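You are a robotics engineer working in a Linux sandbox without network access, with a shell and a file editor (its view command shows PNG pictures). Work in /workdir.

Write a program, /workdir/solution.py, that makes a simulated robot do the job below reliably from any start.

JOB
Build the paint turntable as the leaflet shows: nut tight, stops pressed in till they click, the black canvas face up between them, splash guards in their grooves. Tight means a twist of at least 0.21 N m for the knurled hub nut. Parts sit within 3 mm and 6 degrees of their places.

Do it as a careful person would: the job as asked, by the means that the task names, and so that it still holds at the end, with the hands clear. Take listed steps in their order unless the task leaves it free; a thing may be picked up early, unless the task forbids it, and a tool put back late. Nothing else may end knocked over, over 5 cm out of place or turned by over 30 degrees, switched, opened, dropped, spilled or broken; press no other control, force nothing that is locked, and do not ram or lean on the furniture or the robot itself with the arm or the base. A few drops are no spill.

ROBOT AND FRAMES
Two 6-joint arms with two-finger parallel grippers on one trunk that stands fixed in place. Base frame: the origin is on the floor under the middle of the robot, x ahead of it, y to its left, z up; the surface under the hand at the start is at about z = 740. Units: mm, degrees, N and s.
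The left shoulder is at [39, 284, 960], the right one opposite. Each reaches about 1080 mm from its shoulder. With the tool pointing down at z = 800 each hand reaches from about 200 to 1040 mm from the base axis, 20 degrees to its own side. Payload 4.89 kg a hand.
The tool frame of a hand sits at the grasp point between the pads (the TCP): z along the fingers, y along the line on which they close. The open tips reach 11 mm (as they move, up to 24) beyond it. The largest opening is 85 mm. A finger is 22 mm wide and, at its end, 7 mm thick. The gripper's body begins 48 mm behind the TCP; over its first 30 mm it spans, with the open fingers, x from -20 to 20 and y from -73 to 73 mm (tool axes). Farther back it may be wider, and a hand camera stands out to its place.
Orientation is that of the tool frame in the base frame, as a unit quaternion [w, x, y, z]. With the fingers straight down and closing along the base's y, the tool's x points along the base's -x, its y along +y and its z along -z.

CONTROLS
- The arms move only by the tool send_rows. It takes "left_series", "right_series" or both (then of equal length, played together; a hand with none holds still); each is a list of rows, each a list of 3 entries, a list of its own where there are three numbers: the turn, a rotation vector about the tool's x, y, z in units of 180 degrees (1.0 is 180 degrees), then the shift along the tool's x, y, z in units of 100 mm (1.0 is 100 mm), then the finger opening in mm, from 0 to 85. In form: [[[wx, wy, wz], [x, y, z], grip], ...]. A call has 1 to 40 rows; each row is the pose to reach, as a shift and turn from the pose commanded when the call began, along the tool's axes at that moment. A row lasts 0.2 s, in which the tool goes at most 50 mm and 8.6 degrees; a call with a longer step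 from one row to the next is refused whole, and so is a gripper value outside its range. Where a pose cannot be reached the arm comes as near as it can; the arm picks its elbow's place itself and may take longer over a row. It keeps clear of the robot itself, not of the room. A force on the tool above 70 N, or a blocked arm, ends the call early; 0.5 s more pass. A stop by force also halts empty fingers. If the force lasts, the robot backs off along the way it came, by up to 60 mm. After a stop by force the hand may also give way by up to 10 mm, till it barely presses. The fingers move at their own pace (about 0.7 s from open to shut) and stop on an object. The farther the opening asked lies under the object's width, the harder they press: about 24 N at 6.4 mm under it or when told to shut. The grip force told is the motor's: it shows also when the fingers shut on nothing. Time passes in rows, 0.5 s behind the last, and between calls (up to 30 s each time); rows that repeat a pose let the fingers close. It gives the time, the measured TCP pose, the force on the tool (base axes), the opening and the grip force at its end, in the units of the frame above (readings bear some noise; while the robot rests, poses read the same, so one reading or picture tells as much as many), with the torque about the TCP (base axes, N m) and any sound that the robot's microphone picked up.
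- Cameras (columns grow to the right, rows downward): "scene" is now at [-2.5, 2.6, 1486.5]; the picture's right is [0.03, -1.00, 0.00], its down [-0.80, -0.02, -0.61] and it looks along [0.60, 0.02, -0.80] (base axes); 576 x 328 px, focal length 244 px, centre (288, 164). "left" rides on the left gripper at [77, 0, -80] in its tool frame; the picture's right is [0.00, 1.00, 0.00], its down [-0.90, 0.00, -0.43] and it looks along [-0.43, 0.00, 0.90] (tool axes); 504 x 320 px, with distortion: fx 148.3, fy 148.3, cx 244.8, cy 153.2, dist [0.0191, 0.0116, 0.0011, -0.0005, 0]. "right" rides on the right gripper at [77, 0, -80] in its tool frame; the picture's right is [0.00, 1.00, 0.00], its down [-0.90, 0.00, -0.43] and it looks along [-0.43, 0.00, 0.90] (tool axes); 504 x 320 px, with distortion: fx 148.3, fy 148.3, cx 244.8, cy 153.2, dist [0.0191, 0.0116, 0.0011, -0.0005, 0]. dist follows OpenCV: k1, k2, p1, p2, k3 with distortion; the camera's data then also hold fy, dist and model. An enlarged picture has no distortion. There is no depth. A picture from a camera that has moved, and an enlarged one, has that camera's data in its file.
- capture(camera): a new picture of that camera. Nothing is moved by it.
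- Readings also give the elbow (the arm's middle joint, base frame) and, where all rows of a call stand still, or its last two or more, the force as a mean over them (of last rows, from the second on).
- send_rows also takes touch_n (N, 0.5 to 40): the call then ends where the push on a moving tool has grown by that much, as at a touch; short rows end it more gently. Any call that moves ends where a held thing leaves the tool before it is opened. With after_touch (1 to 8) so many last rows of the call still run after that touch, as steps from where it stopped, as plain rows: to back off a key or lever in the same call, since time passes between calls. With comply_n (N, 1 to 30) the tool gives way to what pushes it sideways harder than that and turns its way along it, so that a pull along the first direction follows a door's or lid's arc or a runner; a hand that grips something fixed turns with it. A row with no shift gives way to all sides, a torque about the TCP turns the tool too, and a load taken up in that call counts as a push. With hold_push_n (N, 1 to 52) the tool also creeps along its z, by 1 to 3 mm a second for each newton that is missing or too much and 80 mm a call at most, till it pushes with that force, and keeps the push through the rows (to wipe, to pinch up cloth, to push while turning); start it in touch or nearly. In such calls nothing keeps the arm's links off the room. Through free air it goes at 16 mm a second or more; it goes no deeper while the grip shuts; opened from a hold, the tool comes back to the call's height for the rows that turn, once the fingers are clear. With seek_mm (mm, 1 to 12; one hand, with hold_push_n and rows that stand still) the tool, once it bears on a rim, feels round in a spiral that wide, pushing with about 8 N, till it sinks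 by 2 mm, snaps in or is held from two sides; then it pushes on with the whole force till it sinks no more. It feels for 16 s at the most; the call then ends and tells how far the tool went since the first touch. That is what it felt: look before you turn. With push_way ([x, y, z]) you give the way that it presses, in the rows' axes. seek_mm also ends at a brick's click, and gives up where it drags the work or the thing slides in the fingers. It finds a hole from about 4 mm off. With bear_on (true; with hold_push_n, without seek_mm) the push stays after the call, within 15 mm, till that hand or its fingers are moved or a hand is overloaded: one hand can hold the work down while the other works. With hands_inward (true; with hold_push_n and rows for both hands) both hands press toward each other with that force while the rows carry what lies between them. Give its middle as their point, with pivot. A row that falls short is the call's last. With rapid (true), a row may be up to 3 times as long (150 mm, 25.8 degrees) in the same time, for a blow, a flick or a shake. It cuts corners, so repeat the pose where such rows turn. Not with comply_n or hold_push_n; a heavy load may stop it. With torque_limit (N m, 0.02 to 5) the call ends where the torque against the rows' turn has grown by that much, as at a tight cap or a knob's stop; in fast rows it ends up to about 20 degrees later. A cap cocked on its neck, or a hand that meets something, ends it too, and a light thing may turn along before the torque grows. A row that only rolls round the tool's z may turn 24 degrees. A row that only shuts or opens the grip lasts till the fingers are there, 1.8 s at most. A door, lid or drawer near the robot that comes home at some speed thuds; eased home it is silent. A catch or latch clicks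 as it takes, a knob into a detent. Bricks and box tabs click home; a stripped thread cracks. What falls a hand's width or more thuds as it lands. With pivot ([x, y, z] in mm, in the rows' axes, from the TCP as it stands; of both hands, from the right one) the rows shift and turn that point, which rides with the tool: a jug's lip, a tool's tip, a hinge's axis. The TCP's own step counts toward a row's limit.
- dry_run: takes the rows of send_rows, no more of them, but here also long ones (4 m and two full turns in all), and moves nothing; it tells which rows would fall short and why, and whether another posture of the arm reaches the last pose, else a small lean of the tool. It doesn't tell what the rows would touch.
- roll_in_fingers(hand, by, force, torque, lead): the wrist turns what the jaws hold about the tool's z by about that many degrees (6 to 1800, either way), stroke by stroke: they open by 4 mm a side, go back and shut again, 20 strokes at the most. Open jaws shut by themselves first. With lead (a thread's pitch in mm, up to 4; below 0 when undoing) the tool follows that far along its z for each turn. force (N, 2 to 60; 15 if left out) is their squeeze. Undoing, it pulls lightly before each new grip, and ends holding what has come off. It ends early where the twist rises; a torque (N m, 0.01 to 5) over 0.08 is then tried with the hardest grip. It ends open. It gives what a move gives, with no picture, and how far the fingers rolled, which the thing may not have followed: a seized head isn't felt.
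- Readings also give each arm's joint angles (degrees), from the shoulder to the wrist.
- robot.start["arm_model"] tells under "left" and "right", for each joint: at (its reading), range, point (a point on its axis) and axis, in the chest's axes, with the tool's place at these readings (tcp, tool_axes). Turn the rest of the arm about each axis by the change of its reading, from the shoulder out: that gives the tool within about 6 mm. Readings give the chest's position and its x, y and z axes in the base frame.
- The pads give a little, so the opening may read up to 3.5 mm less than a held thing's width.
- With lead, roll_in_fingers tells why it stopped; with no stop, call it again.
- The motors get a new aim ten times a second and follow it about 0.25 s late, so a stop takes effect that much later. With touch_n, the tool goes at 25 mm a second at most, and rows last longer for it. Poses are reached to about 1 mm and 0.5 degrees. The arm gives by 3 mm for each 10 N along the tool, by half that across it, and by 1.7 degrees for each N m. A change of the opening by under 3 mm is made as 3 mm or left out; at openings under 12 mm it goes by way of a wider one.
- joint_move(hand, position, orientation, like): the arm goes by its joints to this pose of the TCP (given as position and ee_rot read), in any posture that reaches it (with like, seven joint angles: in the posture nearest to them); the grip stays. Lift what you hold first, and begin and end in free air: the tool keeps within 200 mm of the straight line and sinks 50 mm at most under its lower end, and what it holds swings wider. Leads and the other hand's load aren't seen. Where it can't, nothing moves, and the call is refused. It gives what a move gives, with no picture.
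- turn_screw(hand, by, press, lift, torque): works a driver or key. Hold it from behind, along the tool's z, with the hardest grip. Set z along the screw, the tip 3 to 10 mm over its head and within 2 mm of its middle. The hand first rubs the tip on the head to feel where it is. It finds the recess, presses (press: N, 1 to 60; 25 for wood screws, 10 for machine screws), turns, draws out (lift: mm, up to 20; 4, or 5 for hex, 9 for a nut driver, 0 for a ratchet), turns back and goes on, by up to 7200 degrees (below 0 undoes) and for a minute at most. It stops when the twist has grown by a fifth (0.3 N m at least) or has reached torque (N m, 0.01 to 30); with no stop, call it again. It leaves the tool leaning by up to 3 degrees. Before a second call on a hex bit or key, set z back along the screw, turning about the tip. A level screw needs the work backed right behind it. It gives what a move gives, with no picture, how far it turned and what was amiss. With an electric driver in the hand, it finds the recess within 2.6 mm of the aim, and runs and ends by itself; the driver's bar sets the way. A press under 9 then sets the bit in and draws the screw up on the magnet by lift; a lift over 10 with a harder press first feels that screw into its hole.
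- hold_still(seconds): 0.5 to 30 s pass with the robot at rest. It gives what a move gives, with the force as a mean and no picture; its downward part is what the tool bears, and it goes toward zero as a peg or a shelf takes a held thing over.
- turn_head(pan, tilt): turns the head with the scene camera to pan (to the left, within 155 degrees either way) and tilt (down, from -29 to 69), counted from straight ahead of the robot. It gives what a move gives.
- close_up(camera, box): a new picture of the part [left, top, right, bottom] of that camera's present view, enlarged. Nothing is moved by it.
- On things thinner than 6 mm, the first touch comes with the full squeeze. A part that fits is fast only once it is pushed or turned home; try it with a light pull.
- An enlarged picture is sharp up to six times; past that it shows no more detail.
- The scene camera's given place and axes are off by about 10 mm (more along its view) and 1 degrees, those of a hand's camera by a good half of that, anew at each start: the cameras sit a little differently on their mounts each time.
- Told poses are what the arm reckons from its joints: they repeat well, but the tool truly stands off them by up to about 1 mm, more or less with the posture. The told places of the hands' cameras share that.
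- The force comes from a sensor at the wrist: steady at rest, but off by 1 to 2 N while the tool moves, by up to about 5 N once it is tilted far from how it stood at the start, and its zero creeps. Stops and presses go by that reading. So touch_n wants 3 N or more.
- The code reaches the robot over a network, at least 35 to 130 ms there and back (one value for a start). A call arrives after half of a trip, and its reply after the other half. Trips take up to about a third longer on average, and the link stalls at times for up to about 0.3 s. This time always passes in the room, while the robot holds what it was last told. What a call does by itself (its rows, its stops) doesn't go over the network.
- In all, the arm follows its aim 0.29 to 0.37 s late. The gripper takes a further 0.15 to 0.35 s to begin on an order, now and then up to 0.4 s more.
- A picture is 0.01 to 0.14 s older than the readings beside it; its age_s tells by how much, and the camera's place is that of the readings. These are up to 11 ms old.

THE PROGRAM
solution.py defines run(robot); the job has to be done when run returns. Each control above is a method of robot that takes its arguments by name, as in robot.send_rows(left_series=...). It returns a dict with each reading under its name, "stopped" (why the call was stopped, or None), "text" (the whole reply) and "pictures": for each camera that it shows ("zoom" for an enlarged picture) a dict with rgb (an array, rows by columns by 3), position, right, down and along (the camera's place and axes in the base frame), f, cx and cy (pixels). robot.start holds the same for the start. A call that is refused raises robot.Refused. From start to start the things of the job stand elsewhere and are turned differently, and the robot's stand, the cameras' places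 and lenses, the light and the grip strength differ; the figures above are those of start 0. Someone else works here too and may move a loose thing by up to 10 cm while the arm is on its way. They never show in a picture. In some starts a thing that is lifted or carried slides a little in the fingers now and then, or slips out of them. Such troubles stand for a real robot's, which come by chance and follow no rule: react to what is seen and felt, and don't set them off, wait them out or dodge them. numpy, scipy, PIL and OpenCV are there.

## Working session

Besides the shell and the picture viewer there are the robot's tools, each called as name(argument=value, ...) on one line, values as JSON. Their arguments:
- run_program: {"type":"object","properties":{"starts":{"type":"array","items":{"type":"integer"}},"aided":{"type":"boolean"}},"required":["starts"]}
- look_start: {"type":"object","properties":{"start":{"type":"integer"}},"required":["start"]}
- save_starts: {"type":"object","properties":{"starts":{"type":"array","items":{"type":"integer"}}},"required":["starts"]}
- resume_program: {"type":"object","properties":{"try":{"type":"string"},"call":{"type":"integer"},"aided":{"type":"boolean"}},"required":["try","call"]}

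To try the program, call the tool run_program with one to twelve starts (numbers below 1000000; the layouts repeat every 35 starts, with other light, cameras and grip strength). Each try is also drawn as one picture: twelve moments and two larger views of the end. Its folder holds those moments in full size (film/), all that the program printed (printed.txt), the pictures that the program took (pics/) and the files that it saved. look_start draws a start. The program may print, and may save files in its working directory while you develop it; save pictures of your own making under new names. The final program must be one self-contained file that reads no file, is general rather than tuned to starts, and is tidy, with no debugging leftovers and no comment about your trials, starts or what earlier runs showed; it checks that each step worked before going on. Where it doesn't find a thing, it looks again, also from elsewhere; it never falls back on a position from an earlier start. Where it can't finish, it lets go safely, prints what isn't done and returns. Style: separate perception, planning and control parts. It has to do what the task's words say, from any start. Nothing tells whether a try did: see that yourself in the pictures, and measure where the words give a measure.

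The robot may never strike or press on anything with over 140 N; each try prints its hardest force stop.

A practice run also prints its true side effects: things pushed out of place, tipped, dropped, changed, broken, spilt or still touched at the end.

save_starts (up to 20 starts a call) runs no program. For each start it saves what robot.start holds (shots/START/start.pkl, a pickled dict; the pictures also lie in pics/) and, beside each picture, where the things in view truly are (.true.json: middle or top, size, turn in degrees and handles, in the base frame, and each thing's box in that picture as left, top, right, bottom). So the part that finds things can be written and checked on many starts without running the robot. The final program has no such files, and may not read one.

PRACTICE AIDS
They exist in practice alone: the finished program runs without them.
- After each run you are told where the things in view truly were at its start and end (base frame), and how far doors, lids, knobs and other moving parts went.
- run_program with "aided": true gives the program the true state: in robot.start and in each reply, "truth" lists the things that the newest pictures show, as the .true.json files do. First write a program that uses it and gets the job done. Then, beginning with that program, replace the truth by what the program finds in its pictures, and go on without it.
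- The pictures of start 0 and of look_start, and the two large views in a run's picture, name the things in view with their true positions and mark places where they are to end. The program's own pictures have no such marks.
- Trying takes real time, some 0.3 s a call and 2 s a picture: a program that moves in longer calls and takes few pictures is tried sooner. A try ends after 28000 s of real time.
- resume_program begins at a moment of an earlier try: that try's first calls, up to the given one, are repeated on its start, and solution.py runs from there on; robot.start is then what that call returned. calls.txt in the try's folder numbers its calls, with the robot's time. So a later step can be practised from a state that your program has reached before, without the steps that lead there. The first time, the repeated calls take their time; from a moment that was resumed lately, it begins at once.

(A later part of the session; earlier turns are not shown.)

```bash
cd /workdir && cat src/a_head.py src/b_geom.py src/c_kit.py
```

```text
"""Builds the paint turntable of the leaflet with two arms and their hand cameras.

Parts of this file: geometry, perception, planning, control, and the job's steps.
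Units are mm, degrees, N and s; places are in the robot's base frame.
"""
import collections
import functools
import itertools
import math

import cv2
import numpy as np
from scipy.optimize import least_squares
from scipy.spatial.distance import cdist
from scipy.spatial.transform import Rotation

# ======================================================================================
# Geometry
# ======================================================================================

EX, EY, EZ = np.eye(3)
TOOL_DOWN = np.diag([-1.0, 1.0, -1.0])


def vec(*values):
    return np.array(values, float)


def unit(v):
    return v / np.linalg.norm(v, axis=-1, keepdims=True)


def rot(rotvec):
    """Rotation matrix of a rotation vector in degrees."""
    return Rotation.from_rotvec(rotvec, degrees=True).as_matrix()


def rotvec_of(R):
    return Rotation.from_matrix(R).as_rotvec(degrees=True)


def heading(yaw):
    return vec(math.cos(math.radians(yaw)), math.sin(math.radians(yaw)), 0.0)


def wrap(angle, period=360.0):
    return (angle + period / 2) % period - period / 2


class Pose:
    """A rigid placement: axes R and origin p."""

    def __init__(self, p=(0.0, 0.0, 0.0), R=None):
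        self.p = np.array(p, float)
        self.R = np.eye(3) if R is None else np.array(R, float)

    def __matmul__(self, other):
        return Pose(self.p + self.R @ other.p, self.R @ other.R)

    def __call__(self, points):
        return np.asarray(points, float) @ self.R.T + self.p

    def inv(self):
        return Pose(-self.R.T @ self.p, self.R.T)

    def shifted(self, by):
        return Pose(self.p + by, self.R)

    def raised(self, dz):
        return self.shifted(dz * EZ)

    def at_height(self, z):
        return self.raised(z - self.p[2])

    def turned(self, rotvec, about=None):
        """Turned by a rotation vector of the outer frame, about a point (its own origin by default)."""
        about = self.p if about is None else about
        Q = rot(rotvec)
        return Pose(about + Q @ (self.p - about), Q @ self.R)

    def toward(self, other, t):
        return Pose(self.p + t * (other.p - self.p), self.R @ rot(t * rotvec_of(self.R.T @ other.R)))

    def gap(self, other):
        """Distance and angle to another pose."""
        return np.linalg.norm(other.p - self.p), np.linalg.norm(rotvec_of(self.R.T @ other.R))

    def levelled(self):
        return upright(*self.p, self.yaw)

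    @property
    def yaw(self):
        return bearing_of(self.R[:, 0])

    @property
    def tilt(self):
        return math.degrees(math.acos(np.clip(self.R[2, 2], -1, 1)))


def upright(x, y, z, yaw=0.0):
    return Pose((x, y, z), rot(yaw * EZ))


def tool_down(p, yaw=0.0, lean=0.0):
    """A tool pointing down, its camera on the side opposite to heading(yaw), its tip leant toward that heading."""
    return Pose(p, rot(yaw * EZ) @ rot(-lean * EY) @ TOOL_DOWN)


def tool_level(p, yaw, pitch, camera_side):
    """A tool pointing along heading(yaw) and pitched down, its fingers one over the other."""
    z, y = heading(yaw), camera_side * EZ
    return Pose(p, rot(pitch * np.cross(EZ, z)) @ np.c_[np.cross(y, z), y, z])


def bearing_of(v):
    return math.degrees(math.atan2(v[1], v[0]))


def flat(v):
    return v * vec(1, 1, 0)


class Solid:
    """A box with half sizes along the axes of a pose or, if round, the cylinder about its z axis that fits in it."""

    def __init__(self, pose, half, is_round=False):
        self.pose, self.half, self.is_round = pose, np.array(half, float), is_round

    def placed(self, pose):
        return Solid(pose @ self.pose, self.half, self.is_round)

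    def grown(self, by):
        return Solid(self.pose, self.half + by, self.is_round)

    def hides(self, eye, points, slack=0.15):
        """Which of the points lie behind this solid, as seen from the eye."""
        o, d = (eye - self.pose.p) @ self.pose.R, (points - eye) @ self.pose.R
        d, half = np.where(np.abs(d) < 1e-9, 1e-9, d), self.half - slack
        near, far = (-half - o) / d, (half - o) / d
        enter, leave = np.minimum(near, far).max(axis=1), np.maximum(near, far).min(axis=1)
        if self.is_round:
            a, b = (d[:, :2] ** 2).sum(axis=1), d[:, :2] @ o[:2]
            root = np.sqrt(np.maximum(b * b - a * (o[:2] @ o[:2] - half[0] ** 2), 0))
            enter, leave = np.maximum(enter, (-b - root) / a), np.minimum(leave, (-b + root) / a)
        return np.maximum(enter, 0) < np.minimum(leave, 1)


class Solids:
    """Many solids, stacked for measuring distances."""

    def __init__(self, solids):
        self.p, self.R = np.array([s.pose.p for s in solids]), np.array([s.pose.R for s in solids])
        self.half, self.is_round = np.array([s.half for s in solids]), np.array([s.is_round for s in solids])

    def distances(self, points):
        """The distance of each point from each solid, below 0 inside it; a row for each solid."""
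        q = np.abs((points - self.p[:, None]) @ self.R)
        q[self.is_round, :, 0] = np.hypot(q[self.is_round, :, 0], q[self.is_round, :, 1])
        q[self.is_round, :, 1] = 0
        d = q - self.half[:, None]
        return np.sqrt((np.maximum(d, 0) ** 2).sum(axis=-1)) + np.minimum(d.max(axis=-1), 0)


def block(low, high):
    return Solid(Pose(np.add(low, high) / 2), np.abs(np.subtract(high, low)) / 2)


def slab(half_x, half_y, low, high, x=0.0, y=0.0):
    return block((x - half_x, y - half_y, low), (x + half_x, y + half_y, high))


def drum(radius, low, high):
    return Solid(Pose((0, 0, (low + high) / 2)), (radius, radius, (high - low) / 2), True)


# ======================================================================================
# The kit: each shape has its origin in the middle of its foot
# ======================================================================================

TABLE_Z = 740.0
PLATE_TOP, SPINDLE_TOP, POST_TOP, GROOVE = 17.0, 47.0, 87.0, 122.5
HUB_DECK, STUD_TOP, BAR_HEIGHT, STOP_CIRCLE, NUT_PITCH = 24.0, 57.0, 14.0, 82.0, 1.5
QUARTERS = (0.0, 90.0, 180.0, 270.0)


def ring(radius, z, x=0.0, y=0.0):
    """Edge samples, as rows of place and direction, round a level circle."""
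    t = np.linspace(0, 2 * math.pi, int(12 + 3 * radius), endpoint=False)
    return np.c_[x + radius * np.cos(t), y + radius * np.sin(t), np.full(len(t), z), -np.sin(t), np.cos(t), 0 * t]


def line(start, end, spacing):
    start, way = np.array(start, float), np.subtract(end, start)
    count = max(2, round(np.linalg.norm(way) / spacing))
    t = (np.arange(count) + 1.0) / (count + 1)
    return np.c_[start + t[:, None] * way, np.tile(unit(way), (count, 1))]


def outline(corners, z, spacing):
    return np.vstack([line((*a, z), (*b, z), spacing) for a, b in zip(corners, [*corners[1:], corners[0]])])


def rectangle(half_x, half_y, x=0.0, y=0.0):
    return [(x + half_x, y + half_y), (x - half_x, y + half_y), (x - half_x, y - half_y), (x + half_x, y - half_y)]


def prism(corners, low, high, spacing):
    uprights = [line((*c, low), (*c, high), spacing) for c in corners]
    return np.vstack([outline(corners, low, spacing), outline(corners, high, spacing), *uprights])


def placed_edges(edges, pose):
    return np.c_[pose(edges[:, :3]), edges[:, 3:] @ pose.R.T]


def four_times(edges):
    return np.vstack([placed_edges(edges, upright(0, 0, 0, yaw)) for yaw in QUARTERS])


class Shape:
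    """What a kind of thing looks like and what room it takes.

    face is the solid whose top shows its colour, period the turn after which it looks the same (0 if round),
    barrels are upright round walls (radius, low, high) whose outline depends on where they are seen from.
    """

    def __init__(self, name, colour, period, solids, edges, barrels=(), face=None):
        self.name, self.colour, self.period = name, colour, period
        self.solids, self.edges, self.barrels = solids, np.vstack(edges), barrels
        self.height = self.edges[:, 2].max()
        self.radius = np.hypot(self.edges[:, 0], self.edges[:, 1]).max()
        self._describe_face(face or solids[0])

    def _describe_face(self, face):
        """Places to sample when searching: the face's core, spots all over it, its rim from inside and outside."""
        half, circle = face.half, np.array([heading(30.0 * k) for k in range(12)])
        self.detail = min(half[:2].max() / 14, half[:2].min(), max(3.5, half[:2].min() / 22))
        self.apart = np.clip(1.2 * half, 8, 140)
        self.core = face.pose(0.72 * half[:2].min() * circle[::2] + half[2] * EZ)
        if face.is_round:
            spots, rim, outward = np.vstack([0.6 * circle, 0.82 * circle]), circle, circle
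        else:
            spots = np.array([(x, y, 0) for x in np.linspace(-0.92, 0.92, 12) for y in (-0.7, 0, 0.7)])
            outward = np.repeat(circle[::3], 2, axis=0)
            rim = outward + np.cross(EZ, outward) * np.tile([[0.4], [-0.4]], (4, 1))
        self.spots = face.pose((spots + EZ) * half)
        self.inside = face.pose((rim + EZ) * half - outward * np.minimum(3.0, 0.6 * half))
        self.outside = face.pose((rim + EZ) * half + outward * 3.5)
        points, normal = self.edges[:, :3], face.pose.R[:, 2]
        hidden = np.any([s.hides(face.pose(1e4 * EZ), points + 0.3 * normal) for s in self.solids], axis=0)
        on_top = ((points - face.pose.p) @ normal > half[2] - 0.8) & (np.abs(self.edges[:, 3:] @ normal) < 0.5)
        self.crest = self.edges[on_top & ~hidden]
        self.outline = (self.crest if self.radius > 50 else self.edges)[::2, :3]

    def edges_from(self, eye):
        """All edge samples, with the outlines of round walls for an eye in the shape's frame."""
        found, bearing = [self.edges], bearing_of(eye)
        for radius, low, high in self.barrels:
            if math.hypot(eye[0], eye[1]) > 1.5 * radius:
                spread = math.degrees(math.acos(radius / math.hypot(eye[0], eye[1])))
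                for foot in (radius * heading(bearing + spread), radius * heading(bearing - spread)):
                    found.append(line(foot + low * EZ, foot + high * EZ, 2.0))
        return np.vstack(found)


def _base():
    half = [(110.6, 110.6), (119.25, 110.6), (119.25, 117.6), (125.75, 117.6), (125.75, 110.6), (134.2, 110.6)]
    top = half + [(134.2, 134.2)] + [c[::-1] for c in half[:0:-1]]
    post = [outline(top, POST_TOP, 3.0)]
    post += [line((*c, PLATE_TOP), (*c, POST_TOP), 9.0) for c in rectangle(11.85, 11.85, GROOVE, GROOVE)]
    post += [line((134, -110, PLATE_TOP), (134, 110, PLATE_TOP), 6.0)]
    solids = [slab(134, 134, 0, PLATE_TOP), drum(5, PLATE_TOP, SPINDLE_TOP - 3),
              drum(3.2, PLATE_TOP, SPINDLE_TOP)]
    solids += [slab(11.8, 11.8, PLATE_TOP, POST_TOP, x, y) for x, y in rectangle(GROOVE, GROOVE)]
    return Shape("base", "wood", 90, solids, [four_times(np.vstack(post)), ring(3.2, SPINDLE_TOP)],
                 [(5, PLATE_TOP + 14, SPINDLE_TOP - 4)])


def _hub():
    lug = [(13.2, 13.2), (23.5, 13.2), (19.0, 19.0), (13.2, 23.5)]
    lugs = four_times(np.vstack([outline(lug, 30, 1.5), line((13.2, 13.2, 24), (23.5, 13.2, 24), 2.0),
                                 line((13.2, 13.2, 24), (13.2, 23.5, 24), 2.0)]))
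    solids = [drum(27.8, 0, HUB_DECK - 0.4), drum(5, HUB_DECK, STUD_TOP - 4),
              drum(3, HUB_DECK, STUD_TOP)]
    solids += [slab(3.5, 3.5, HUB_DECK, 30, x, y) for x, y in rectangle(16.7, 16.7)]
    return Shape("hub", "purple", 90, solids, [ring(28, 0.3), ring(27.9, HUB_DECK - 0.4), lugs, ring(3.0, STUD_TOP)],
                 [(28, 1, HUB_DECK - 1), (5, 32, STUD_TOP - 5)])


def _bar(colour, notch_up):
    flat, notched = (0.0, BAR_HEIGHT) if notch_up else (BAR_HEIGHT, 0.0)
    middle = BAR_HEIGHT / 2
    edges = [outline(rectangle(100, 12), flat, 4.0), outline(rectangle(12.5, 12), middle, 3.0),
             ring(5.8, flat), ring(5.8, middle)]
    solids = [slab(12.5, 12, flat, middle)]
    for side in (1, -1):
        edges += [outline(rectangle(43.75, 12, side * 56.25), notched, 4.0)]
        edges += [ring(3.6, z, side * STOP_CIRCLE) for z in (0.0, BAR_HEIGHT)]
        edges += [line((side * 100, y, 0), (side * 100, y, BAR_HEIGHT), 3.0) for y in (12, -12)]
        solids += [slab(43.75, 12, 0, BAR_HEIGHT, side * 56.25)]
    return Shape(colour + " cross arm", colour, 180, solids, edges, face=slab(100, 12, 0, BAR_HEIGHT))


def _disc(name, colour, radius, bore, height):
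    edges = [ring(radius, height), ring(bore, height), ring(radius, 0)]
    return Shape(name, colour, 0, [drum(radius, 0, height)], edges,
                 [(radius, 1, height - 1)] if height > 5 else [])


def _leaflet():
    """The board leans back from its foot, which runs along x; it faces +y."""
    board = Pose((0, 0, 3), rot(-60.5 * EX)) @ Pose((0, -151.5, 0))
    edges = placed_edges(outline(rectangle(211.7, 151.5), 0, 10.0), board)
    return Shape("leaflet", "paper", 360, [slab(211.7, 151.5, -3, 0).placed(board)], [edges])


def _board(name, colour, period, half_x, half_y, height, spacing):
    return Shape(name, colour, period, [slab(half_x, half_y, 0, height)],
                 [prism(rectangle(half_x, half_y), 0, height, spacing)])


BASE, HUB, LEAFLET = _base(), _hub(), _leaflet()
ORANGE_BAR, GREEN_BAR = _bar("orange", True), _bar("green", False)
WASHER = _disc("washer", "steel", 17.0, 5.7, 2.0)
BEARING = _disc("thrust bearing", "steel", 20.0, 5.9, 11.0)
NUT = _disc("hub nut", "black", 15.9, 5.5, 14.0)
STOP = Shape("stop", "red", 0, [drum(12.8, 0, 10), drum(5, 10, 21),
                                drum(2.85, 10, 24), drum(3.5, -10, 0)],
             [ring(12.9, 0), ring(12.8, 10), ring(2.85, 24)], [(13, 1, 9), (5, 12, 20)])
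CANVAS = _board("canvas", "black", 90, 75, 75, 18, 5.0)
GUARD = _board("splash guard", "white", 180, 117, 2.5, 95, 5.0)
GUARD.edges = np.vstack([GUARD.edges] + [line((x, -2.5, 95), (x, 2.5, 95), 0.6) for x in (117, -117)])


class Thing:
    """A thing of some shape where it is believed to be, and the thing that it is mounted on."""

    def __init__(self, shape, pose):
        self.shape, self.pose, self.parent = shape, pose, None

    def solids(self):
        return [s.placed(self.pose) for s in self.shape.solids]

    def rides_on(self, other):
        return self is other or (self.parent is not None and self.parent.rides_on(other))
```

```bash
cd /workdir && cat src/d_see.py src/e_kin.py
```

```text
# ======================================================================================
# Perception: finding the kit's shapes in pictures
# ======================================================================================

FREE = 50.0
RESTING = vec(FREE, FREE, 0.4, 0.15, 0.15, FREE)
UNSURE = vec(FREE, FREE, 6.0, 1.0, 1.0, FREE)

# hue and its tolerance, range of saturation, range of brightness against that of the picture
COLOURS = {
    "wood": (36, 16, (0.16, 0.58), (0.5, 9)), "orange": (27, 14, (0.47, 9), (0.5, 9)),
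    "green": (148, 22, (0.36, 9), (0.25, 9)), "purple": (268, 22, (0.32, 9), (0.25, 9)),
    "red": (358, 14, (0.52, 9), (0.35, 9)), "black": (0, 360, (-9, 0.45), (-9, 0.62)),
    "steel": (0, 360, (-9, 0.22), (0.45, 9)), "white": (0, 360, (-9, 0.2), (1.0, 9)),
    "paper": (0, 360, (-9, 0.3), (0.7, 9))}


def nudged(pose, x, axes=np.eye(3)):
    """A pose shifted by x[:3] and turned by x[3:], both along the given axes."""
    return pose.turned(axes @ x[3:]).shifted(axes @ x[:3])


def sample(image, pixels):
    pixels = np.asarray(pixels, np.float32)
    blocks = [cv2.remap(image, block, None, cv2.INTER_LINEAR, borderMode=cv2.BORDER_REPLICATE)
              for block in np.array_split(pixels, 1 + len(pixels) // 30000)]
    return np.concatenate(blocks)


def within(value, limits, softness):
    return np.clip(0.5 + np.minimum(value - limits[0], limits[1] - value) / softness, 0, 1)


def unhidden(eye, points, solids):
    """Which of the points none of the solids hides from the eye."""
    seen = np.ones(len(points), bool)
    if len(points) and len(solids):
        middle = points.mean(axis=0)
        spread, way = np.linalg.norm(points - middle, axis=1).max(), middle - eye
        centres = np.array([s.pose.p for s in solids]) - eye
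        off_line = centres - np.clip(centres @ way / (way @ way), 0, 1)[:, None] * way
        for k in np.flatnonzero(np.linalg.norm(off_line, axis=1) - spread
                                < np.linalg.norm([s.half for s in solids], axis=1)):
            seen &= ~solids[k].hides(eye, points)
    return seen


class View:
    """An undistorted picture, its camera, and the robot's own solids that may hide things in it."""

    def __init__(self, picture, correction=Pose(), blockers=(), brightness=None):
        axes = np.c_[picture["right"], picture["down"], picture["along"]]
        self.told = Pose(picture["position"], Rotation.from_matrix(axes).as_matrix())
        self.camera, self.blockers = self.told @ correction, list(blockers)
        self.f, self.centre = picture["f"], vec(picture["cx"], picture["cy"]) - 0.5
        self.rgb = cv2.GaussianBlur(np.asarray(picture["rgb"], np.float32) / 255, (0, 0), 0.8)
        self.lab = cv2.cvtColor(self.rgb, cv2.COLOR_RGB2Lab)
        self.hsv = cv2.cvtColor(self.rgb, cv2.COLOR_RGB2HSV)
        self.size = vec(*self.lab.shape[1::-1])
        self.faint = 0.35 + 1.6 * np.median(np.linalg.norm(np.gradient(self.lab, axis=0), axis=-1))
        self.brightness = brightness or float(np.percentile(self.hsv[..., 2], 60))

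    def project(self, points, camera=None):
        camera = camera or self.camera
        q = (points - camera.p) @ camera.R
        return self.centre + self.f * q[..., :2] / np.maximum(q[..., 2:], 1e-3)

    def covers(self, pixels, border=2.0):
        return np.all((pixels >= border) & (pixels <= self.size - 1 - border), axis=-1)

    def shows(self, points, solids=()):
        """Which of the points lie in the picture and behind nothing."""
        seen = self.covers(self.project(points))
        seen[seen] = unhidden(self.camera.p, points[seen], [*self.blockers, *solids])
        return seen

    def pixel_size(self, point):
        return max((point - self.camera.p) @ self.camera.R[:, 2], 40.0) / self.f

    def tint(self, colour):
        """How much each pixel looks like a colour, from 0 to 1."""
        hue, tolerance, saturation, brightness = COLOURS[colour]
        return (within(wrap(self.hsv[..., 0] - hue), (-tolerance, tolerance), 8)
                * within(self.hsv[..., 1], saturation, 0.12)
                * within(self.hsv[..., 2] / self.brightness, brightness, 0.25)).astype(np.float32)

    def edge_field(self, blur):
        """The direction across the edge at each pixel as a doubled angle, weighted by how plain the edge is."""
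        dy, dx = np.gradient(cv2.GaussianBlur(self.lab, (0, 0), blur), axis=(0, 1))
        xx, yy, xy = (dx * dx).sum(axis=-1), (dy * dy).sum(axis=-1), (dx * dy).sum(axis=-1)
        slope = np.sqrt(xx + yy) + 1e-6
        return (np.dstack([xx - yy, 2 * xy]) / (slope * (slope + 3.0 / math.hypot(1, blur)))[..., None]).astype("f4")

    def edge_offsets(self, pixels, normals, width):
        """For each sample, the offset along its normal to the likeliest edge nearby, and how plain that edge is."""
        steps = np.arange(-math.ceil(2.5 * width) - 2, math.ceil(2.5 * width) + 2.1, 0.5)
        across = pixels[:, None] + steps[:, None] * normals[:, None]
        along = normals[:, None, ::-1] * vec(1, -1)
        profile = sum(sample(self.lab, across + t * along) for t in (-1.2, 0.0, 1.2)) / 3
        slope = np.linalg.norm(profile[:, 2:] - profile[:, :-2], axis=-1)
        before, here, after, steps = slope[:, :-2], slope[:, 1:-1], slope[:, 2:], steps[2:-2]
        merit = ((here >= before) & (here > after)) * np.sqrt(here) * np.exp(-0.5 * (steps / (1.3 * width)) ** 2)
        merit *= here ** 2 / (here ** 2 + self.faint ** 2)
        pick = np.arange(len(pixels)), merit.argmax(axis=1)
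        a, b, c = before[pick], here[pick], after[pick]
        offsets = steps[pick[1]] + np.clip(0.25 * (a - c) / np.minimum(a - 2 * b + c, -1e-6), -0.5, 0.5)
        return offsets, (merit[pick] > 0) * b ** 4 / (b ** 4 + self.faint ** 4)


class Match:
    """The visible edges of a shape at a pose, paired with the edges in a view."""

    def __init__(self, view, shape, pose, others, width):
        edges = shape.edges_from(pose.inv()(view.camera.p))
        edges = edges[unhidden(pose.inv()(view.camera.p), edges[:, :3], shape.solids)]
        seen = view.shows(pose(edges[:, :3]), others)
        edges, self.shown = edges[seen], seen.mean()
        pixels = view.project(pose(edges[:, :3]))
        ways = view.project(pose(edges[:, :3] + 0.1 * edges[:, 3:])) - pixels
        plain = np.linalg.norm(ways, axis=1) > 0.02 / view.pixel_size(pose.p)
        self.view, self.points, self.count = view, edges[plain, :3], int(plain.sum())
        self.normals = unit(ways[plain])[:, ::-1] * vec(-1, 1)
        self.offsets, self.weights = np.zeros(0), np.zeros(0)
        if self.count:
            self.offsets, self.weights = view.edge_offsets(pixels[plain], self.normals, width)
        self.targets = (pixels[plain] * self.normals).sum(axis=1) + self.offsets
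        self.tolerance = max(0.9, 0.25 / view.pixel_size(pose.p))

    def errors(self, pose, camera=None):
        return (self.view.project(pose(self.points), camera) * self.normals).sum(axis=1) - self.targets

    def agreement(self, errors):
        """How many samples have an edge right where they should."""
        return float((self.weights / (1 + (errors / self.tolerance) ** 4)).sum())


class Fit:
    """A pose with the share of its visible edges that the views bear out, and of its face that has its colour."""

    def __init__(self, views, shape, pose, others):
        self.pose, self.matches = pose, [Match(view, shape, pose, others, 1.5) for view in views]
        self.count, self.shown = sum(m.count for m in self.matches), max(m.shown for m in self.matches)
        self.support = sum(m.agreement(m.offsets) for m in self.matches) / max(self.count, 20)
        spots, own, tints = pose(shape.spots), [s.placed(pose) for s in shape.solids], []
        for view in views:
            seen = view.shows(spots, [*own, *others])
            tints += list(sample(view.tint(shape.colour), view.project(spots)[None])[0, seen])
        self.colour = float(np.mean(tints)) if tints else 0.6
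        self.merit = self.support * min(1.0, 0.3 + self.colour)


def refine(views, shape, guess, spread=RESTING, others=(), capture=2.5, axes=np.eye(3)):
    """Fits the shape's edges to those in the views; spread is the doubt of the guess along and about the axes."""
    if not shape.period:
        spread = np.where(np.abs(np.r_[0, 0, 0, guess.R[:, 2] @ axes]) > 0.9, 0.01, spread)
    x = np.zeros(6)
    for share in (1.0, 0.7, 0.45, 0.3, 0.15, 0.0, 0.0):
        pose, rows, errors, weights, widths = nudged(guess, x, axes), [], [], [], []
        probes = [nudged(guess, x + 0.01 * e, axes) for e in np.eye(6)]
        for view in views:
            width = min(max(share * capture / view.pixel_size(pose.p), 1.2), 14.0)
            match = Match(view, shape, pose, others, width)
            errors.append(match.errors(pose))
            rows.append(np.array([match.errors(probe) - errors[-1] for probe in probes]).T / 0.01)
            weights.append(match.weights * min(1.0, 30 / max(match.count, 1)) / (0.3 * width) ** 2)
            widths.append(np.full(match.count, 0.6 * width))
        J, error, weight, width = map(np.concatenate, (rows, errors, weights, widths))
        step = np.zeros(6)
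        for _ in range(4):
            w = weight / (1 + ((error + J @ step) / width) ** 2) ** 2
            step = -np.linalg.solve(J.T @ (w[:, None] * J) + np.diag(spread ** -2), J.T @ (w * error) + x / spread ** 2)
        x += step
    return Fit(views, shape, nudged(guess, x, axes), others)


def thinned(rows, count):
    return rows[np.unique(np.linspace(0, len(rows) - 1, count).astype(int))]


def rough_poses(view, shape, guess, reach, turn, count, others):
    """The likeliest poses as high as the guess and within reach and turn of it, by colour and edge directions."""
    pixel = view.pixel_size(guess.p)
    step = max(1.3 * pixel, shape.detail)
    ticks = step * np.arange(-(reach // step), reach // step + 1)
    places = np.stack(np.meshgrid(ticks, ticks, 0), axis=-1).reshape(-1, 3)
    places = guess.levelled()(places[np.linalg.norm(places, axis=1) <= reach])
    spin = min(turn, shape.period / 2)
    turns = np.linspace(-spin, spin, 1 + 2 * math.ceil(math.radians(spin) * shape.radius / step))
    axes = np.array([rot(t * EZ) @ guess.R for t in turns])
    tint = view.tint(shape.colour)

    def colour_at(points):
        pixels = view.project(points)
        return np.where(view.covers(pixels), sample(tint, pixels), 0.3).mean(axis=1)

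    core = colour_at(places[:, None] + shape.core @ guess.R.T)
    if reach > 2 * shape.apart[:2].min():
        core *= view.shows(places + guess.R @ shape.core.mean(axis=0), others)
    places = places[np.argsort(-core)[:max(int((core > 0.33).sum()), 50)][:max(300000 // len(axes), 2000)]]
    colour = np.concatenate([colour_at(places[:, None] + thinned(shape.spots, 14) @ R.T) for R in axes])
    best = np.argsort(-colour)[:40000]
    places, axes, colour = places[best % len(places)], axes[best // len(places)], colour[best]
    crest = thinned(shape.crest, 48)
    points = places[:, None] + crest[:, :3] @ axes.transpose(0, 2, 1)
    pixels = view.project(points)
    way = unit(view.project(points + 0.1 * crest[:, 3:] @ axes.transpose(0, 2, 1)) - pixels + 1e-9)
    field = sample(view.edge_field(max(0.5, 0.45 * step / pixel)), pixels) * view.covers(pixels)[..., None]
    edges = field[..., 0] * (way[..., 1] ** 2 - way[..., 0] ** 2) - field[..., 1] * 2 * way[..., 0] * way[..., 1]
    inside, outside = (colour_at(places[:, None] + rim @ axes.transpose(0, 2, 1))
                       for rim in (shape.inside, shape.outside))
    score, found = edges.mean(axis=1) + 0.25 * colour + 0.3 * (inside - outside), []
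    while len(found) < count and score.max() > 0.2:
        k = score.argmax()
        found.append(Pose(places[k], axes[k]))
        score[np.linalg.norm((places - places[k]) @ axes[k] / shape.apart, axis=1) < 1] = 0
    return found


def search(view, shape, guess, reach, turn=180.0, count=3, spread=RESTING, others=()):
    """Fits of a shape that stands as high as the guess and within reach of it, the best first."""
    capture = 1.3 * max(shape.detail, 1.3 * view.pixel_size(guess.p))
    fits = []
    for pose in rough_poses(view, shape, guess, reach, turn, count, others):
        tries = [refine([view], shape, pose, spread, others, capture)]
        if 0.25 < tries[0].merit < 0.8 and shape.period and shape.height < 30:
            way = pose.p - view.camera.p
            parallax = flat(way) * shape.height / max(-way[2], 50)
            tries += [refine([view], shape, tries[0].pose.shifted(k * parallax), spread, others) for k in (0.5, 1.0)]
        if shape.period == 180 and tries[0].merit > 0.3:
            tries += [refine([view], shape, slid, spread, others, capture)
                      for slid in rough_poses(view, shape, tries[0].pose, min(reach, 70), 0, 1, ())]
        fits.append(max(tries, key=lambda fit: fit.merit))
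    return sorted(fits, key=lambda fit: -fit.merit)


def mount_error(matches, pose):
    """From one camera's matches of a resting thing: the error of its mount, the thing's pose, the worst agreement."""
    spread = vec(FREE, FREE, 0.15, 0.1, 0.1, FREE, 5.0, 5.0, 12.0, 0.6, 0.6, 0.6)

    def errors(x):
        return [m.errors(nudged(pose, x[:6]), m.view.told @ nudged(Pose(), x[6:])) for m in matches]

    def residuals(x):
        weighted = [e * np.sqrt(m.weights * min(1.0, 30 / max(m.count, 1)) / (1 + (m.offsets / m.tolerance) ** 4))
                    / (0.4 * m.tolerance) for m, e in zip(matches, errors(x))]
        return np.concatenate([*weighted, x / spread])

    x = least_squares(residuals, np.zeros(12), x_scale=spread).x
    worst = min(m.agreement(e / 2) / max(m.agreement(m.offsets), 1.0) for m, e in zip(matches, errors(x)))
    return nudged(Pose(), x[6:]), nudged(pose, x[:6]), worst


def gripper_blockers(opening):
    """Solids in the tool frame that hide things from the hand's own camera."""
    tip, half = tip_reach(opening), opening / 2
    solids = [block((-22, -40, -100), (22, 40, -52))]
    for side in (1, -1):
        solids += [block((-11.8, side * (half - 0.6), tip - 40), (11.8, side * (half + 8.5), tip + 0.8)),
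                   block((-9, side * half, tip - 45), (9, side * (half + 16), tip - 6)),
                   block((-21, side * min(half, 15), -95), (21, side * 80, tip - 34))]
    return solids


# ======================================================================================
# Planning: the arms' kinematics and clearances
# ======================================================================================

SHOULDER = vec(60.0, 420.0, 960.0)
UPPER_ARM, FOREARM, WRIST_LINK, HAND_LENGTH = 425.0, 392.0, 100.0, 242.0
UPPER_ARM_OFFSET, FOREARM_OFFSET, HAND_OFFSET = 138.0, 7.0, 134.0
JOINT_LOW = vec(-165, -90, 9, -62, -165, -171)
JOINT_HIGH = vec(165, 108, 160, 268, 165, 171)
MIRROR = {"left": vec(1, 1, 1), "right": vec(1, -1, 1)}


def tip_reach(opening):
    """How far the fingertips reach beyond the TCP."""
    return math.sqrt(57.15 ** 2 - (opening / 2 - 4.9) ** 2) - 32.0


def _arm_plane(swivel):
    """Returns the normal of the arm's plane and a function from an angle off the vertical to a direction in it."""
    out = heading(-swivel)
    return np.cross(EZ, out), lambda t: math.sin(math.radians(t)) * out + math.cos(math.radians(t)) * EZ


def _wrist_axes(q):
    normal, way = _arm_plane(q[0])
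    slope = q[1] + q[2] - q[3] + 90
    z = math.sin(math.radians(q[4])) * way(slope + 90) - math.cos(math.radians(q[4])) * normal
    return way(slope), z


def solve_joints(side, tool, flipped=False, near_roll=0.0):
    """The six joint angles for a tool pose, or None; flipped picks the wrist that lies over a level tool."""
    m = MIRROR[side]
    p, R = tool.p * m, tool.R * np.outer(m, m)
    wrist = p - HAND_LENGTH * R[:, 2] - SHOULDER
    span = math.hypot(wrist[0], wrist[1])
    if span < HAND_OFFSET + 40:
        return None
    swivel = -math.degrees(math.atan2(wrist[1], wrist[0]) + math.asin(HAND_OFFSET / span))
    normal, way = _arm_plane(swivel)
    sign = -1 if flipped else 1
    bend = sign * math.degrees(math.acos(np.clip(-R[:, 2] @ normal, -1, 1)))
    slope = math.degrees(math.atan2(sign * R[:, 2] @ way(90), sign * R[2, 2])) - 90
    end = wrist - WRIST_LINK * way(slope)
    r, h = end @ way(90), end[2]
    cosine = (r * r + h * h - UPPER_ARM ** 2 - FOREARM ** 2) / (2 * UPPER_ARM * FOREARM)
    if abs(cosine) > 1:
        return None
    elbow = math.acos(cosine)
    lift = math.atan2(r, h) - math.atan2(FOREARM * math.sin(elbow), UPPER_ARM + FOREARM * math.cos(elbow))
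    lift, elbow = math.degrees(lift), math.degrees(elbow)
    pitch = wrap(lift + elbow + 90 - slope - 103) + 103
    x0 = -way(slope)
    roll = -math.degrees(math.atan2(R[:, 0] @ np.cross(R[:, 2], x0), R[:, 0] @ x0))
    return vec(swivel, lift, elbow, pitch, bend, near_roll + wrap(roll - near_roll))


def tool_pose(side, q):
    """The tool pose at these joint angles."""
    normal, way = _arm_plane(q[0])
    a, z = _wrist_axes(q)
    p = (SHOULDER - HAND_OFFSET * normal + UPPER_ARM * way(q[1]) + FOREARM * way(q[1] + q[2])
         + WRIST_LINK * a + HAND_LENGTH * z)
    m = MIRROR[side]
    return Pose(p * m, np.c_[-a, np.cross(a, z), z] @ rot(-q[5] * EZ) * np.outer(m, m))


def joints_allowed(q):
    return q is not None and bool(np.all(q >= JOINT_LOW) and np.all(q <= JOINT_HIGH)) and q[4] > 7


def _chain(start, end, count, radius):
    return np.c_[np.linspace(start, end, count), np.full(count, radius)]


def link_balls(side, q):
    """Balls (x, y, z, radius) that cover the arm from the shoulder to the gripper's body."""
    normal, way = _arm_plane(q[0])
    a, z = _wrist_axes(q)
    upper = SHOULDER - UPPER_ARM_OFFSET * normal
    elbow = SHOULDER - FOREARM_OFFSET * normal + UPPER_ARM * way(q[1])
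    w1 = elbow + FOREARM * way(q[1] + q[2])
    w2 = w1 - (HAND_OFFSET - FOREARM_OFFSET) * normal
    w3 = w2 + WRIST_LINK * a
    balls = np.vstack([
        _chain(upper, upper + UPPER_ARM * way(q[1]), 9, 60.0), _chain(elbow, w1, 15, 42.0),
        _chain(w1 + 22 * normal, w2, 7, 42.0), _chain(w2 - 22 * a, w3, 6, 42.0),
        _chain(w3 - 32 * z, w3 + 112 * z, 9, 40.0)])
    balls[:, :3] *= MIRROR[side]
    return balls


@functools.lru_cache(maxsize=None)
def gripper_balls(opening):
    """Balls in the tool frame that cover the fingers, their links and the camera."""
    tip, half = tip_reach(opening), opening / 2
    knuckle = vec(0, 54 + 0.14 * opening, -72 - 0.09 * opening)
    parts = [_chain((x, half + 3.5, tip - 3.5), (x, half + 3.5, tip - 36), 6, 3.5) for x in (-7.5, 0, 7.5)]
    parts += [_chain((0, half + 7, tip - 13), (0, half + 8, tip - 40), 4, 6.5),
              _chain((0, half + 21, tip - 54), knuckle, 5, 13.0), _chain(knuckle, (0, 30, -88), 3, 12.0),
              _chain((0, 12, -70), (0, 24, -88), 2, 21.0)]
    finger = np.vstack(parts)
    extras = np.vstack([_chain((82, 0, -93), (45, 0, -114), 3, 19.0), _chain((-45, 0, -90), (-45, 0, -106), 2, 17.0)])
    return np.vstack([finger, finger * vec(1, -1, 1, 1), extras])


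def placed_balls(balls, pose):
    return np.c_[pose(balls[:, :3]), balls[:, 3]]
```

```bash
cd /workdir && cat src/f_plan.py
```

```text
# ======================================================================================
# Planning: the bench as it is known, free paths, grasps and viewpoints
# ======================================================================================

PARKED = {"left": tool_down((340, 510, 1100)), "right": tool_down((340, -510, 1150))}
OTHER = {"left": "right", "right": "left"}
HAND_CAMERA = Pose((77, 0, -80), rot(-25.35 * EY) @ rot(90 * EZ))
SIDE_COST = {"left": 0.0, "right": 0.5}
LINK_MARGIN, ARM_MARGIN, TRAVEL_MARGIN = 12.0, 10.0, 14.0


class Setback(Exception):
    """A step went wrong in a way that is worth another try."""


class NoWay(Setback):
    """An arm cannot get to a pose."""


class Bench:
    """The things found so far and the holders they came in."""

    def __init__(self):
        self.things, self.holders = [], []
        self.base = self.leaflet = None

    def all(self, shape):
        return [t for t in self.things if t.shape is shape]

    def solids(self, without=()):
        things = [t for t in (self.base, self.leaflet, *self.things) if t and t not in without]
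        return [s for t in things for s in t.solids()] + self.holders

    def obstacles(self, without=()):
        """The solids, the table, and the ground behind the leaflet, which no camera surveys."""
        behind = [slab(216, 156, -150, 6).placed(LEAFLET.solids[0].pose), block((-215, -600, 0), (215, -150, 275)),
                  block((-320, -600, 0), (320, -230, 275))]
        table = block((150, -1500, TABLE_Z - 100), (2000, 1500, TABLE_Z))
        return [table, *(s.placed(self.leaflet.pose) for s in behind), *self.solids(without)]

    def move(self, thing, pose):
        """Puts a thing at a pose, with all that is mounted on it."""
        change = pose @ thing.pose.inv()
        for rider in {thing, *(t for t in self.things if t.rides_on(thing))}:
            rider.pose = change @ rider.pose

    def add_holders(self):
        """Adds what the parts stand in or on, and the corner past the leaflet where the paint is kept."""
        for shape, beyond, half_width, top in ((WASHER, 22, 17, 6), (STOP, 30, 17, 14), (GUARD, 20, 68, 28)):
            places = np.array([t.pose.p for t in self.all(shape)])
            first, last = max(itertools.product(places, places), key=lambda pair: np.linalg.norm(pair[0] - pair[1]))
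            row = upright(*(first + last)[:2] / 2, TABLE_Z, bearing_of(last - first))
            self.holders.append(slab(np.linalg.norm(last - first) / 2 + beyond, half_width, 0, top).placed(row))
        self.holders += [drum(7, -18, 0).placed(t.pose) for t in self.all(WASHER)]
        canvas = self.all(CANVAS)[0].pose
        self.holders += [slab(x, y, -40, 0).placed(canvas) for x, y in ((72, 33), (33, 72))]
        corner = upright(canvas.p[0], self.leaflet.pose.p[1], TABLE_Z)
        self.holders += [block((x, -500, 0), (500, y, 195)).placed(corner) for x, y in ((10, -95), (80, -55))]


def arm_balls(side, q, opening):
    return np.vstack([link_balls(side, q), placed_balls(gripper_balls(opening), tool_pose(side, q))])


def load_balls(shape, pose_in_tool):
    points = np.vstack([thinned(shape.edges, 90)[:, :3], shape.edges[shape.edges[:, 2].argmin(), :3]])
    points = np.vstack([points, *(s.pose(-s.half[2] * EZ) for s in shape.solids)])
    return np.c_[pose_in_tool(points), np.zeros(len(points))]


def hand_balls(opening, shape=None, pose_in_tool=None):
    """Balls in the tool frame that cover the gripper and what it holds."""
    return np.vstack([gripper_balls(opening), *([load_balls(shape, pose_in_tool)] if shape else [])])


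class Space:
    """The room that one arm has between solids and the balls of the other arm."""

    def __init__(self, side, solids, other_arm):
        self.side, self.solid_list, self.solids, self.other_arm = side, solids, Solids(solids), other_arm

    def gaps(self, q, body):
        """How far the arm with this hand keeps from each solid, and from the other arm."""
        links = link_balls(self.side, q) + vec(0, 0, 0, LINK_MARGIN)
        balls = np.vstack([links, placed_balls(body, tool_pose(self.side, q))])
        apart = cdist(balls[:, :3], self.other_arm[:, :3]) - balls[:, 3:] - self.other_arm[:, 3]
        return np.r_[(self.solids.distances(balls[:, :3]) - balls[:, 3]).min(axis=1), apart.min() - ARM_MARGIN]

    def joints(self, tool):
        q = solve_joints(self.side, tool)
        return q if joints_allowed(q) else None

    def cost(self, tool, body, least_gap=-0.4):
        """How cramped a tool pose is; infinite if it is out of reach or touches something."""
        q = self.joints(tool)
        if q is None:
            return math.inf
        gaps = self.gaps(q, body)
        if gaps.min() < least_gap:
            return math.inf
        room = np.r_[q - JOINT_LOW, JOINT_HIGH - q]
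        return np.exp(-gaps / 7).sum() + 0.7 * np.exp(-room / 9).sum() + 0.1 * (q[5] / 90) ** 2

    def line_cost(self, tools, body, least_gap=-0.4):
        """The mean cost along straight moves through some tool poses."""
        costs = [self.cost(tools[0], body, least_gap)]
        for a, b in zip(tools, tools[1:]):
            count = max(1, math.ceil(a.gap(b)[0] / 22))
            for k in range(count):
                if costs[-1] < math.inf:
                    costs.append(self.cost(a.toward(b, (k + 1) / count), body, least_gap))
            if costs[-1] == math.inf or np.abs(self.joints(a) - self.joints(b)).max() > 60:
                return math.inf
        return np.mean(costs)

    def lets_pass(self, shape, poses):
        """Tells whether a thing gets through some poses without closing in on a solid."""
        steps = [a.toward(b, t) for a, b in zip(poses, poses[1:]) for t in np.linspace(0, 1, 2 + int(a.gap(b)[0] / 8))]
        gaps = (self.solids.distances(pose(shape.edges[::2, :3])).min(axis=1) for pose in steps)
        least = np.minimum(next(gaps) - 0.3, 4.0)
        return all(np.all(gap >= least) for gap in gaps)

    def raised(self, tool, z):
        """Joint angles with the tool as it is turned but at a height, drawn toward the shoulder as reach requires."""
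        inward = unit(flat(SHOULDER * MIRROR[self.side] - tool.p))
        options = (self.joints(tool.at_height(max(z, tool.p[2])).shifted(10 * k * inward)) for k in range(25))
        return next((q for q in options if q is not None), None)

    def route(self, start, goal, body, upside=None):
        """Joint angles to pass on the way to a tool pose; upside is the tool's direction that has to stay up."""
        end, here = self.joints(goal), tool_pose(self.side, start)
        if end is None:
            raise NoWay(f"the {self.side} arm does not reach {goal.p.round()}")
        ends = np.minimum(self.gaps(start, body), self.gaps(end, body))

        def free(a, b, margin):
            count = 2 + int(np.abs((b - a) * vec(1, 1, 0.7, 0.4, 0.4, 0.2)).sum() / 1.2)
            for t in sorted(np.linspace(0, 1, count), key=lambda t: (t * 7.3) % 1):
                q = a + t * (b - a)
                if np.any(self.gaps(q, body) < np.minimum(margin, ends - 1.0)):
                    return False
                if upside is not None and (tool_pose(self.side, q).R @ upside)[2] < 0.85:
                    return False
            return True

        heights = [z for z in range(int(min(here.p[2], goal.p[2])) + 30, 1300, 35)]
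        lifts = [[self.raised(here, z), self.raised(goal, z)] for z in heights]
        detours = [[a, self.joints(here.toward(goal, 0.5).shifted(vec(dx, dy, 0)).at_height(z)), b]
                   for (a, b), z in zip(lifts[2::2], heights[2::2]) for dx in (0, -150) for dy in (150, -150, 0)]
        for margin in (TRAVEL_MARGIN, TRAVEL_MARGIN / 3):
            for vias in ([], *lifts, *detours):
                stations = [start, *vias, end]
                if all(q is not None for q in vias) and all(free(a, b, margin) for a, b in zip(stations, stations[1:])):
                    return stations[1:]
        raise NoWay(f"no free path for the {self.side} arm to {goal.p.round()}")

    def seen_share(self, tool, points, opening, carried=()):
        """The share of the points that the hand's camera would see from a tool pose."""
        camera = tool @ HAND_CAMERA
        q = camera.inv()(points)
        inside = (np.abs(q[:, 0]) < 1.4 * q[:, 2]) & (np.abs(q[:, 1]) < 0.9 * q[:, 2])
        own = [s.placed(tool) for s in (*gripper_blockers(opening), *carried)]
        return (inside & unhidden(camera.p, points, [*own, *self.solid_list])).mean()

    def viewpoint(self, tools, points, body, opening, carried=()):
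        """Of some tool poses, the earlier ones preferred, a free one that shows the points well."""
        best, best_score = None, -math.inf
        for rank, tool in enumerate(tools):
            score = self.seen_share(tool, points, opening, carried) - 0.3 * rank / len(tools)
            if score > best_score:
                score -= 0.05 * self.cost(tool, body, 8.0)
                if score > best_score:
                    best, best_score = tool, score
        if best is None:
            raise NoWay(f"no free viewpoint for the {self.side} hand")
        return best


def poses_around(tool):
    """Poses near a tool pose and turned like it, the nearest first."""
    shifts = [vec(x, y, z) for x in range(-30, 151, 30) for y in (0, 40, -40, 75, -75) for z in (0, 35, 70)]
    ahead = upright(0, 0, 0, bearing_of(-tool.R[:, 0])).R
    return [tool.shifted(ahead @ s) for s in sorted(shifts, key=np.linalg.norm)]


def poses_facing(point, distance, yaw=0.0, lean=0.0):
    """Tool poses whose camera looks at a point from about this distance, turn and lean, the closest to these first."""
    options = itertools.product(range(-180, 180, 30), (0, 12, 24, 36), (0, 40, 90))
    poses = []
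    for turn, more_lean, farther in sorted(options, key=lambda o: abs(o[0]) / 60 + o[1] / 12 + o[2] / 50):
        tool = tool_down((0, 0, 0), yaw + turn, lean + more_lean)
        camera = point - (distance + farther) * (tool.R @ unit(vec(-0.14, 0, 1)))
        poses.append(tool.shifted(camera - tool(HAND_CAMERA.p)))
    return poses


class Grasp:
    """A way to hold a thing: the tool's pose in the thing's frame as it closes and once it has lifted.

    The hand comes from back, opened to wide; drop is how far over a floor the thing is let go, for the fingertips' sake.
    """

    def __init__(self, tool, width, wide, back, cost=0.0, lifted=None, drop=0.0):
        self.tool, self.width, self.wide, self.back, self.cost = tool, width, wide, back, cost
        self.lifted, self.drop = lifted or tool, drop
        self.shut, self.release = width - 8.0 if width > 20 else 0.0, min(wide, width + 11)


def tips_at(point, tool, width):
    """The tool so shifted that its fingertips, shut on this width, end at a point."""
    return Pose(point - tool.R[:, 2] * tip_reach(width), tool.R)


def round_grasps(width, tips, leans, rise):
    """Across a round thing, the fingertips this high over its foot."""
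    grasps = []
    for yaw, lean, gap in itertools.product(range(0, 360, 15), leans, (13, 7)):
        corner = 11 * abs(math.sin(math.radians(lean)))
        height = tips + corner if tips > 0 else tips
        grasps.append(Grasp(tips_at(height * EZ, tool_down(EZ, yaw, lean), width), width, width + gap, rise * EZ,
                            abs(lean) / 25 + (13 - gap) / 10, drop=max(0.0, 1 + corner - height) * (tips < 0)))
    return grasps


def bar_grasps():
    grasps = []
    for yaw, offset, lean, roll in itertools.product((0, 180), (50, 65, 80, -50), (0, 10, 20, 30, 40), (0, 12, -12)):
        tool = tool_down(EZ, yaw, lean).turned(roll * EX)
        tips = (2 + 11 * math.sin(math.radians(lean)) + abs(roll) / 3) * EZ - offset * heading(yaw)
        lifted = tips_at(tips, tool_down(EZ, yaw, lean), 24)
        cost = lean / 50 + abs(roll) / 8 + abs(offset - 50) / 200
        grasps += [Grasp(tips_at(tips, tool, 24), 24, wide, -45 * tool.R[:, 2], cost + (38 - wide) / 10, lifted)
                   for wide in (38, 32)]
    return grasps


def guard_grasps():
    return [Grasp(tips_at(71 * EZ - 17 * heading(yaw), tool_down(EZ, yaw, lean), 5), 5, 22, 50 * EZ, abs(lean) / 15)
            for yaw in (0, 180) for lean in (0, 12, -12)]


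def canvas_grasps():
    """From the side near a corner, where the canvas overhangs its block; it swings level with the pads as it lifts."""
    grasps = []
    for edge, corner, skew, pitch, side in itertools.product(QUARTERS, (50, -50), range(-40, 41, 10),
                                                             (4, 8, 12, 16, 20), (1, -1)):
        tips, yaw = upright(0, 0, 0, edge)((-55, corner, 9)), edge + skew
        tool = tips_at(tips + pitch / 3 * EZ, tool_level(EZ, yaw, pitch, side), 18)
        grasps.append(Grasp(tool, 18, 52, -45 * heading(yaw), abs(skew) / 80 + pitch / 30,
                            tips_at(tips, tool_level(EZ, yaw, 0, side), 18)))
    return grasps


GRASPS = {WASHER: round_grasps(34, -5, (0, 8, 16), 45), BEARING: round_grasps(40, 2, (0, 15, -15), 45),
          HUB: round_grasps(56, 6, (0, 15, -15, 30), 68), NUT: round_grasps(32, 2, (0, 15, -15), 45),
          STOP: round_grasps(26, 1.5, (0,), 45), ORANGE_BAR: bar_grasps(), GREEN_BAR: bar_grasps(),
          GUARD: guard_grasps(), CANVAS: canvas_grasps()}


LIFT_FREE = {GUARD: 22.0, STOP: 11.0, WASHER: 4.0}


class Seat:
    """Where a thing belongs on its parent.

    The poses are equally good and in the parent's frame; entry is how far above them the thing comes free;
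    marks are points of the parent that the carrying hand's camera has to see to tell where the seat is,
    and turn is by how much that view may correct the parent's turn.
    """

    def __init__(self, parent, poses, entry, marks=None, turn=0.0):
        self.parent, self.poses, self.entry, self.marks, self.turn = parent, poses, entry, marks, turn

    def places(self):
        return [self.parent.pose @ p for p in self.poses]

    def nearest(self, pose):
        return min(self.places(), key=lambda p: sum(p.gap(pose)))


def turns_at(x, z, yaws=range(0, 360, 15)):
    return [upright(x, 0, z, yaw) for yaw in yaws]


def way_out(space, thing, grasp):
    """Tool poses that lift a grasped thing free: straight up, or else sideways first. None if there are none."""
    tool, hold = thing.pose @ grasp.tool, grasp.tool.inv()
    rise = {GUARD: 112.0, HUB: 35.0}.get(thing.shape, 45.0)
    first = tool.raised(LIFT_FREE.get(thing.shape, 4.0) + 3)
    slides = [d * heading(yaw) for d in (15, 40, 70, 110) for yaw in range(0, 360, 30)]
    for slide in (0 * EX, *slides):
        path = [first, first.shifted(slide), tool.shifted(slide).raised(rise)]
        if (space.lets_pass(thing.shape, [pose @ hold for pose in path])
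                and space.line_cost(path, gripper_balls(grasp.width), 0.9) < math.inf):
            return path
    return None


def best_place(space, grasp, places, entry):
    """The cost of the least cramped of some places for a thing in this grasp, and that place."""
    shut, options = gripper_balls(grasp.width), [(math.inf, 0)]
    tools = [place.raised(grasp.drop) @ grasp.lifted for place in places]
    rough = [space.cost(tool, shut) for tool in tools]
    for k in (k for k in np.argsort(rough)[:3] if rough[k] < math.inf):
        away = tools[k].shifted(places[k].R @ grasp.back)
        options.append((space.line_cost([tools[k], tools[k].raised(entry + 12 - grasp.drop)], shut)
                        + 0.5 * space.line_cost([tools[k], away], gripper_balls(grasp.release)), k))
    cost, k = min(options)
    return cost, places[k]


Plan = collections.namedtuple("Plan", "cost side grasp place")


def grasp_plans(spaces, thing, seat):
    """Ways to move a thing to its seat with one grasp, the best first."""
    options, plans = [], []
    for space, grasp in itertools.product(spaces, GRASPS[thing.shape]):
        cost = space.cost(thing.pose @ grasp.tool, gripper_balls(grasp.wide))
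        if cost < math.inf:
            options.append((cost + SIDE_COST[space.side] + grasp.cost, space, grasp))
    for cost, space, grasp in sorted(options, key=lambda option: option[0]):
        if sum(plan.side == space.side for plan in plans) >= 8:
            continue
        tool = thing.pose @ grasp.tool
        hover = tool.shifted(thing.pose.R @ grasp.back)
        cost += 0.5 * space.line_cost([tool, hover], gripper_balls(grasp.wide))
        if cost < math.inf:
            place_cost, place = best_place(space, grasp, seat.places(), seat.entry)
            if place_cost < math.inf and way_out(space, thing, grasp):
                cost += 1.5 * (1 - space.seen_share(hover, thing.pose(thing.shape.core), grasp.wide))
                plans.append(Plan(cost + place_cost, space.side, grasp, place))
    return sorted(plans, key=lambda plan: plan.cost)


def trailed(pose, spot, way):
    """Where a bar ends up that is drawn along by a spot on it and swings in behind."""
    off = math.radians(wrap(bearing_of(spot - pose.p) - bearing_of(way)))
    left = 2 * math.atan(math.tan(off / 2) * math.exp(-np.linalg.norm(way) / 130))
    return pose.turned(math.degrees(left - off) * EZ, spot).shifted(way)


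def drag_plans(spaces, bar):
    """Ways (side, tool, way) to draw a bar by a fingertip on its end to where it is easily grasped, the best first."""
    def hardship(pose):
        return min(space.cost(pose @ g.tool, gripper_balls(g.wide)) + g.cost for space in spaces
                   for g in GRASPS[bar.shape][::2] if g.cost < 1)

    shut, plans = gripper_balls(0), []
    for space, spot in itertools.product(spaces, bar.pose([(x, 0, BAR_HEIGHT) for x in (91, -91)])):
        tools = [tips_at(spot + 7 * math.sin(math.radians(lean)) * EZ, tool_down(EZ, yaw).turned(lean * heading(yaw)), 0)
                 for yaw in range(0, 360, 15) for lean in (-32, -24, -16, -8, 0, 8, 16, 24, 32)]
        tools = cheapest(tools, lambda tool: space.line_cost([tool, tool.raised(35)], shut) + (1 + tool.R[2, 2]) * 3)[:6]
        for way in (d * heading(yaw) for d in (70, 110, 150) for yaw in range(0, 360, 30)) if tools else ():
            paths = [[bar.pose, bar.pose.shifted(way)], [trailed(bar.pose, spot, t * way) for t in (0, 0.3, 0.6, 1)]]
            if all(space.lets_pass(bar.shape, path) for path in paths):
                ease = sum(min(hardship(path[-1]), 9) for path in paths) + np.linalg.norm(way) / 150
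                plans += [(ease + space.line_cost([tool, tool.shifted(way), tool.shifted(way).raised(35)], shut)
                           + space.cost(tool, shut), space.side, tool, way) for tool in tools]
    return [plan[1:] for plan in cheapest(plans, lambda plan: plan[0])]


def cheapest(options, cost):
    """The options that are possible at all, the cheapest first."""
    costs = [cost(option) for option in options]
    return [options[k] for k in np.argsort(costs) if costs[k] < math.inf]


def bar_ends(bars):
    """Frames at the middle of the cross whose x runs out along each half of each bar."""
    return [bar.pose @ upright(0, 0, 0, yaw) for bar in bars for yaw in (0, 180)]


def straddle(end, radius, lean, opening):
    """The tool with a finger on either side of a bar's end, its camera outward."""
    return end @ tips_at(vec(radius, 0, 4 + lean / 30), tool_down(EZ, 180, lean), opening)


def pressing_poses(spaces, knobs):
    """The cost and, for each side, the tool pose that lays shut fingertips on one of two knobs."""
    best_cost, best_tools, shut = math.inf, None, gripper_balls(0)
    for order in (knobs, knobs[::-1]):
        options = []
        for space, knob, other in zip(spaces, order, order[::-1]):
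            tools = [(tips_at(knob, tool_down(EZ, yaw).turned(lean * np.cross(EZ, unit(knob - other))), 0), lean)
                     for yaw in range(-180, 180, 20) for lean in (0, 8, 16)]
            costs = [(space.line_cost([tool.raised(6), tool.raised(40)], shut) + lean / 10, tool) for tool, lean in tools]
            options.append([(cost, tool, arm_balls(space.side, space.joints(tool), 0)) for cost, tool in costs
                            if cost < math.inf and space.joints(tool) is not None])
        for a, b in itertools.product(*options):
            if a[0] + b[0] < best_cost:
                apart = (cdist(a[2][:, :3], b[2][:, :3]) - a[2][:, 3:] - b[2][:, 3]).min()
                cost = a[0] + b[0] + 8 * math.exp(-(apart - 35) / 12)
                if apart > 35 and cost < best_cost:
                    best_cost, best_tools = cost, {spaces[0].side: a[1], spaces[1].side: b[1]}
    return best_cost, best_tools
```

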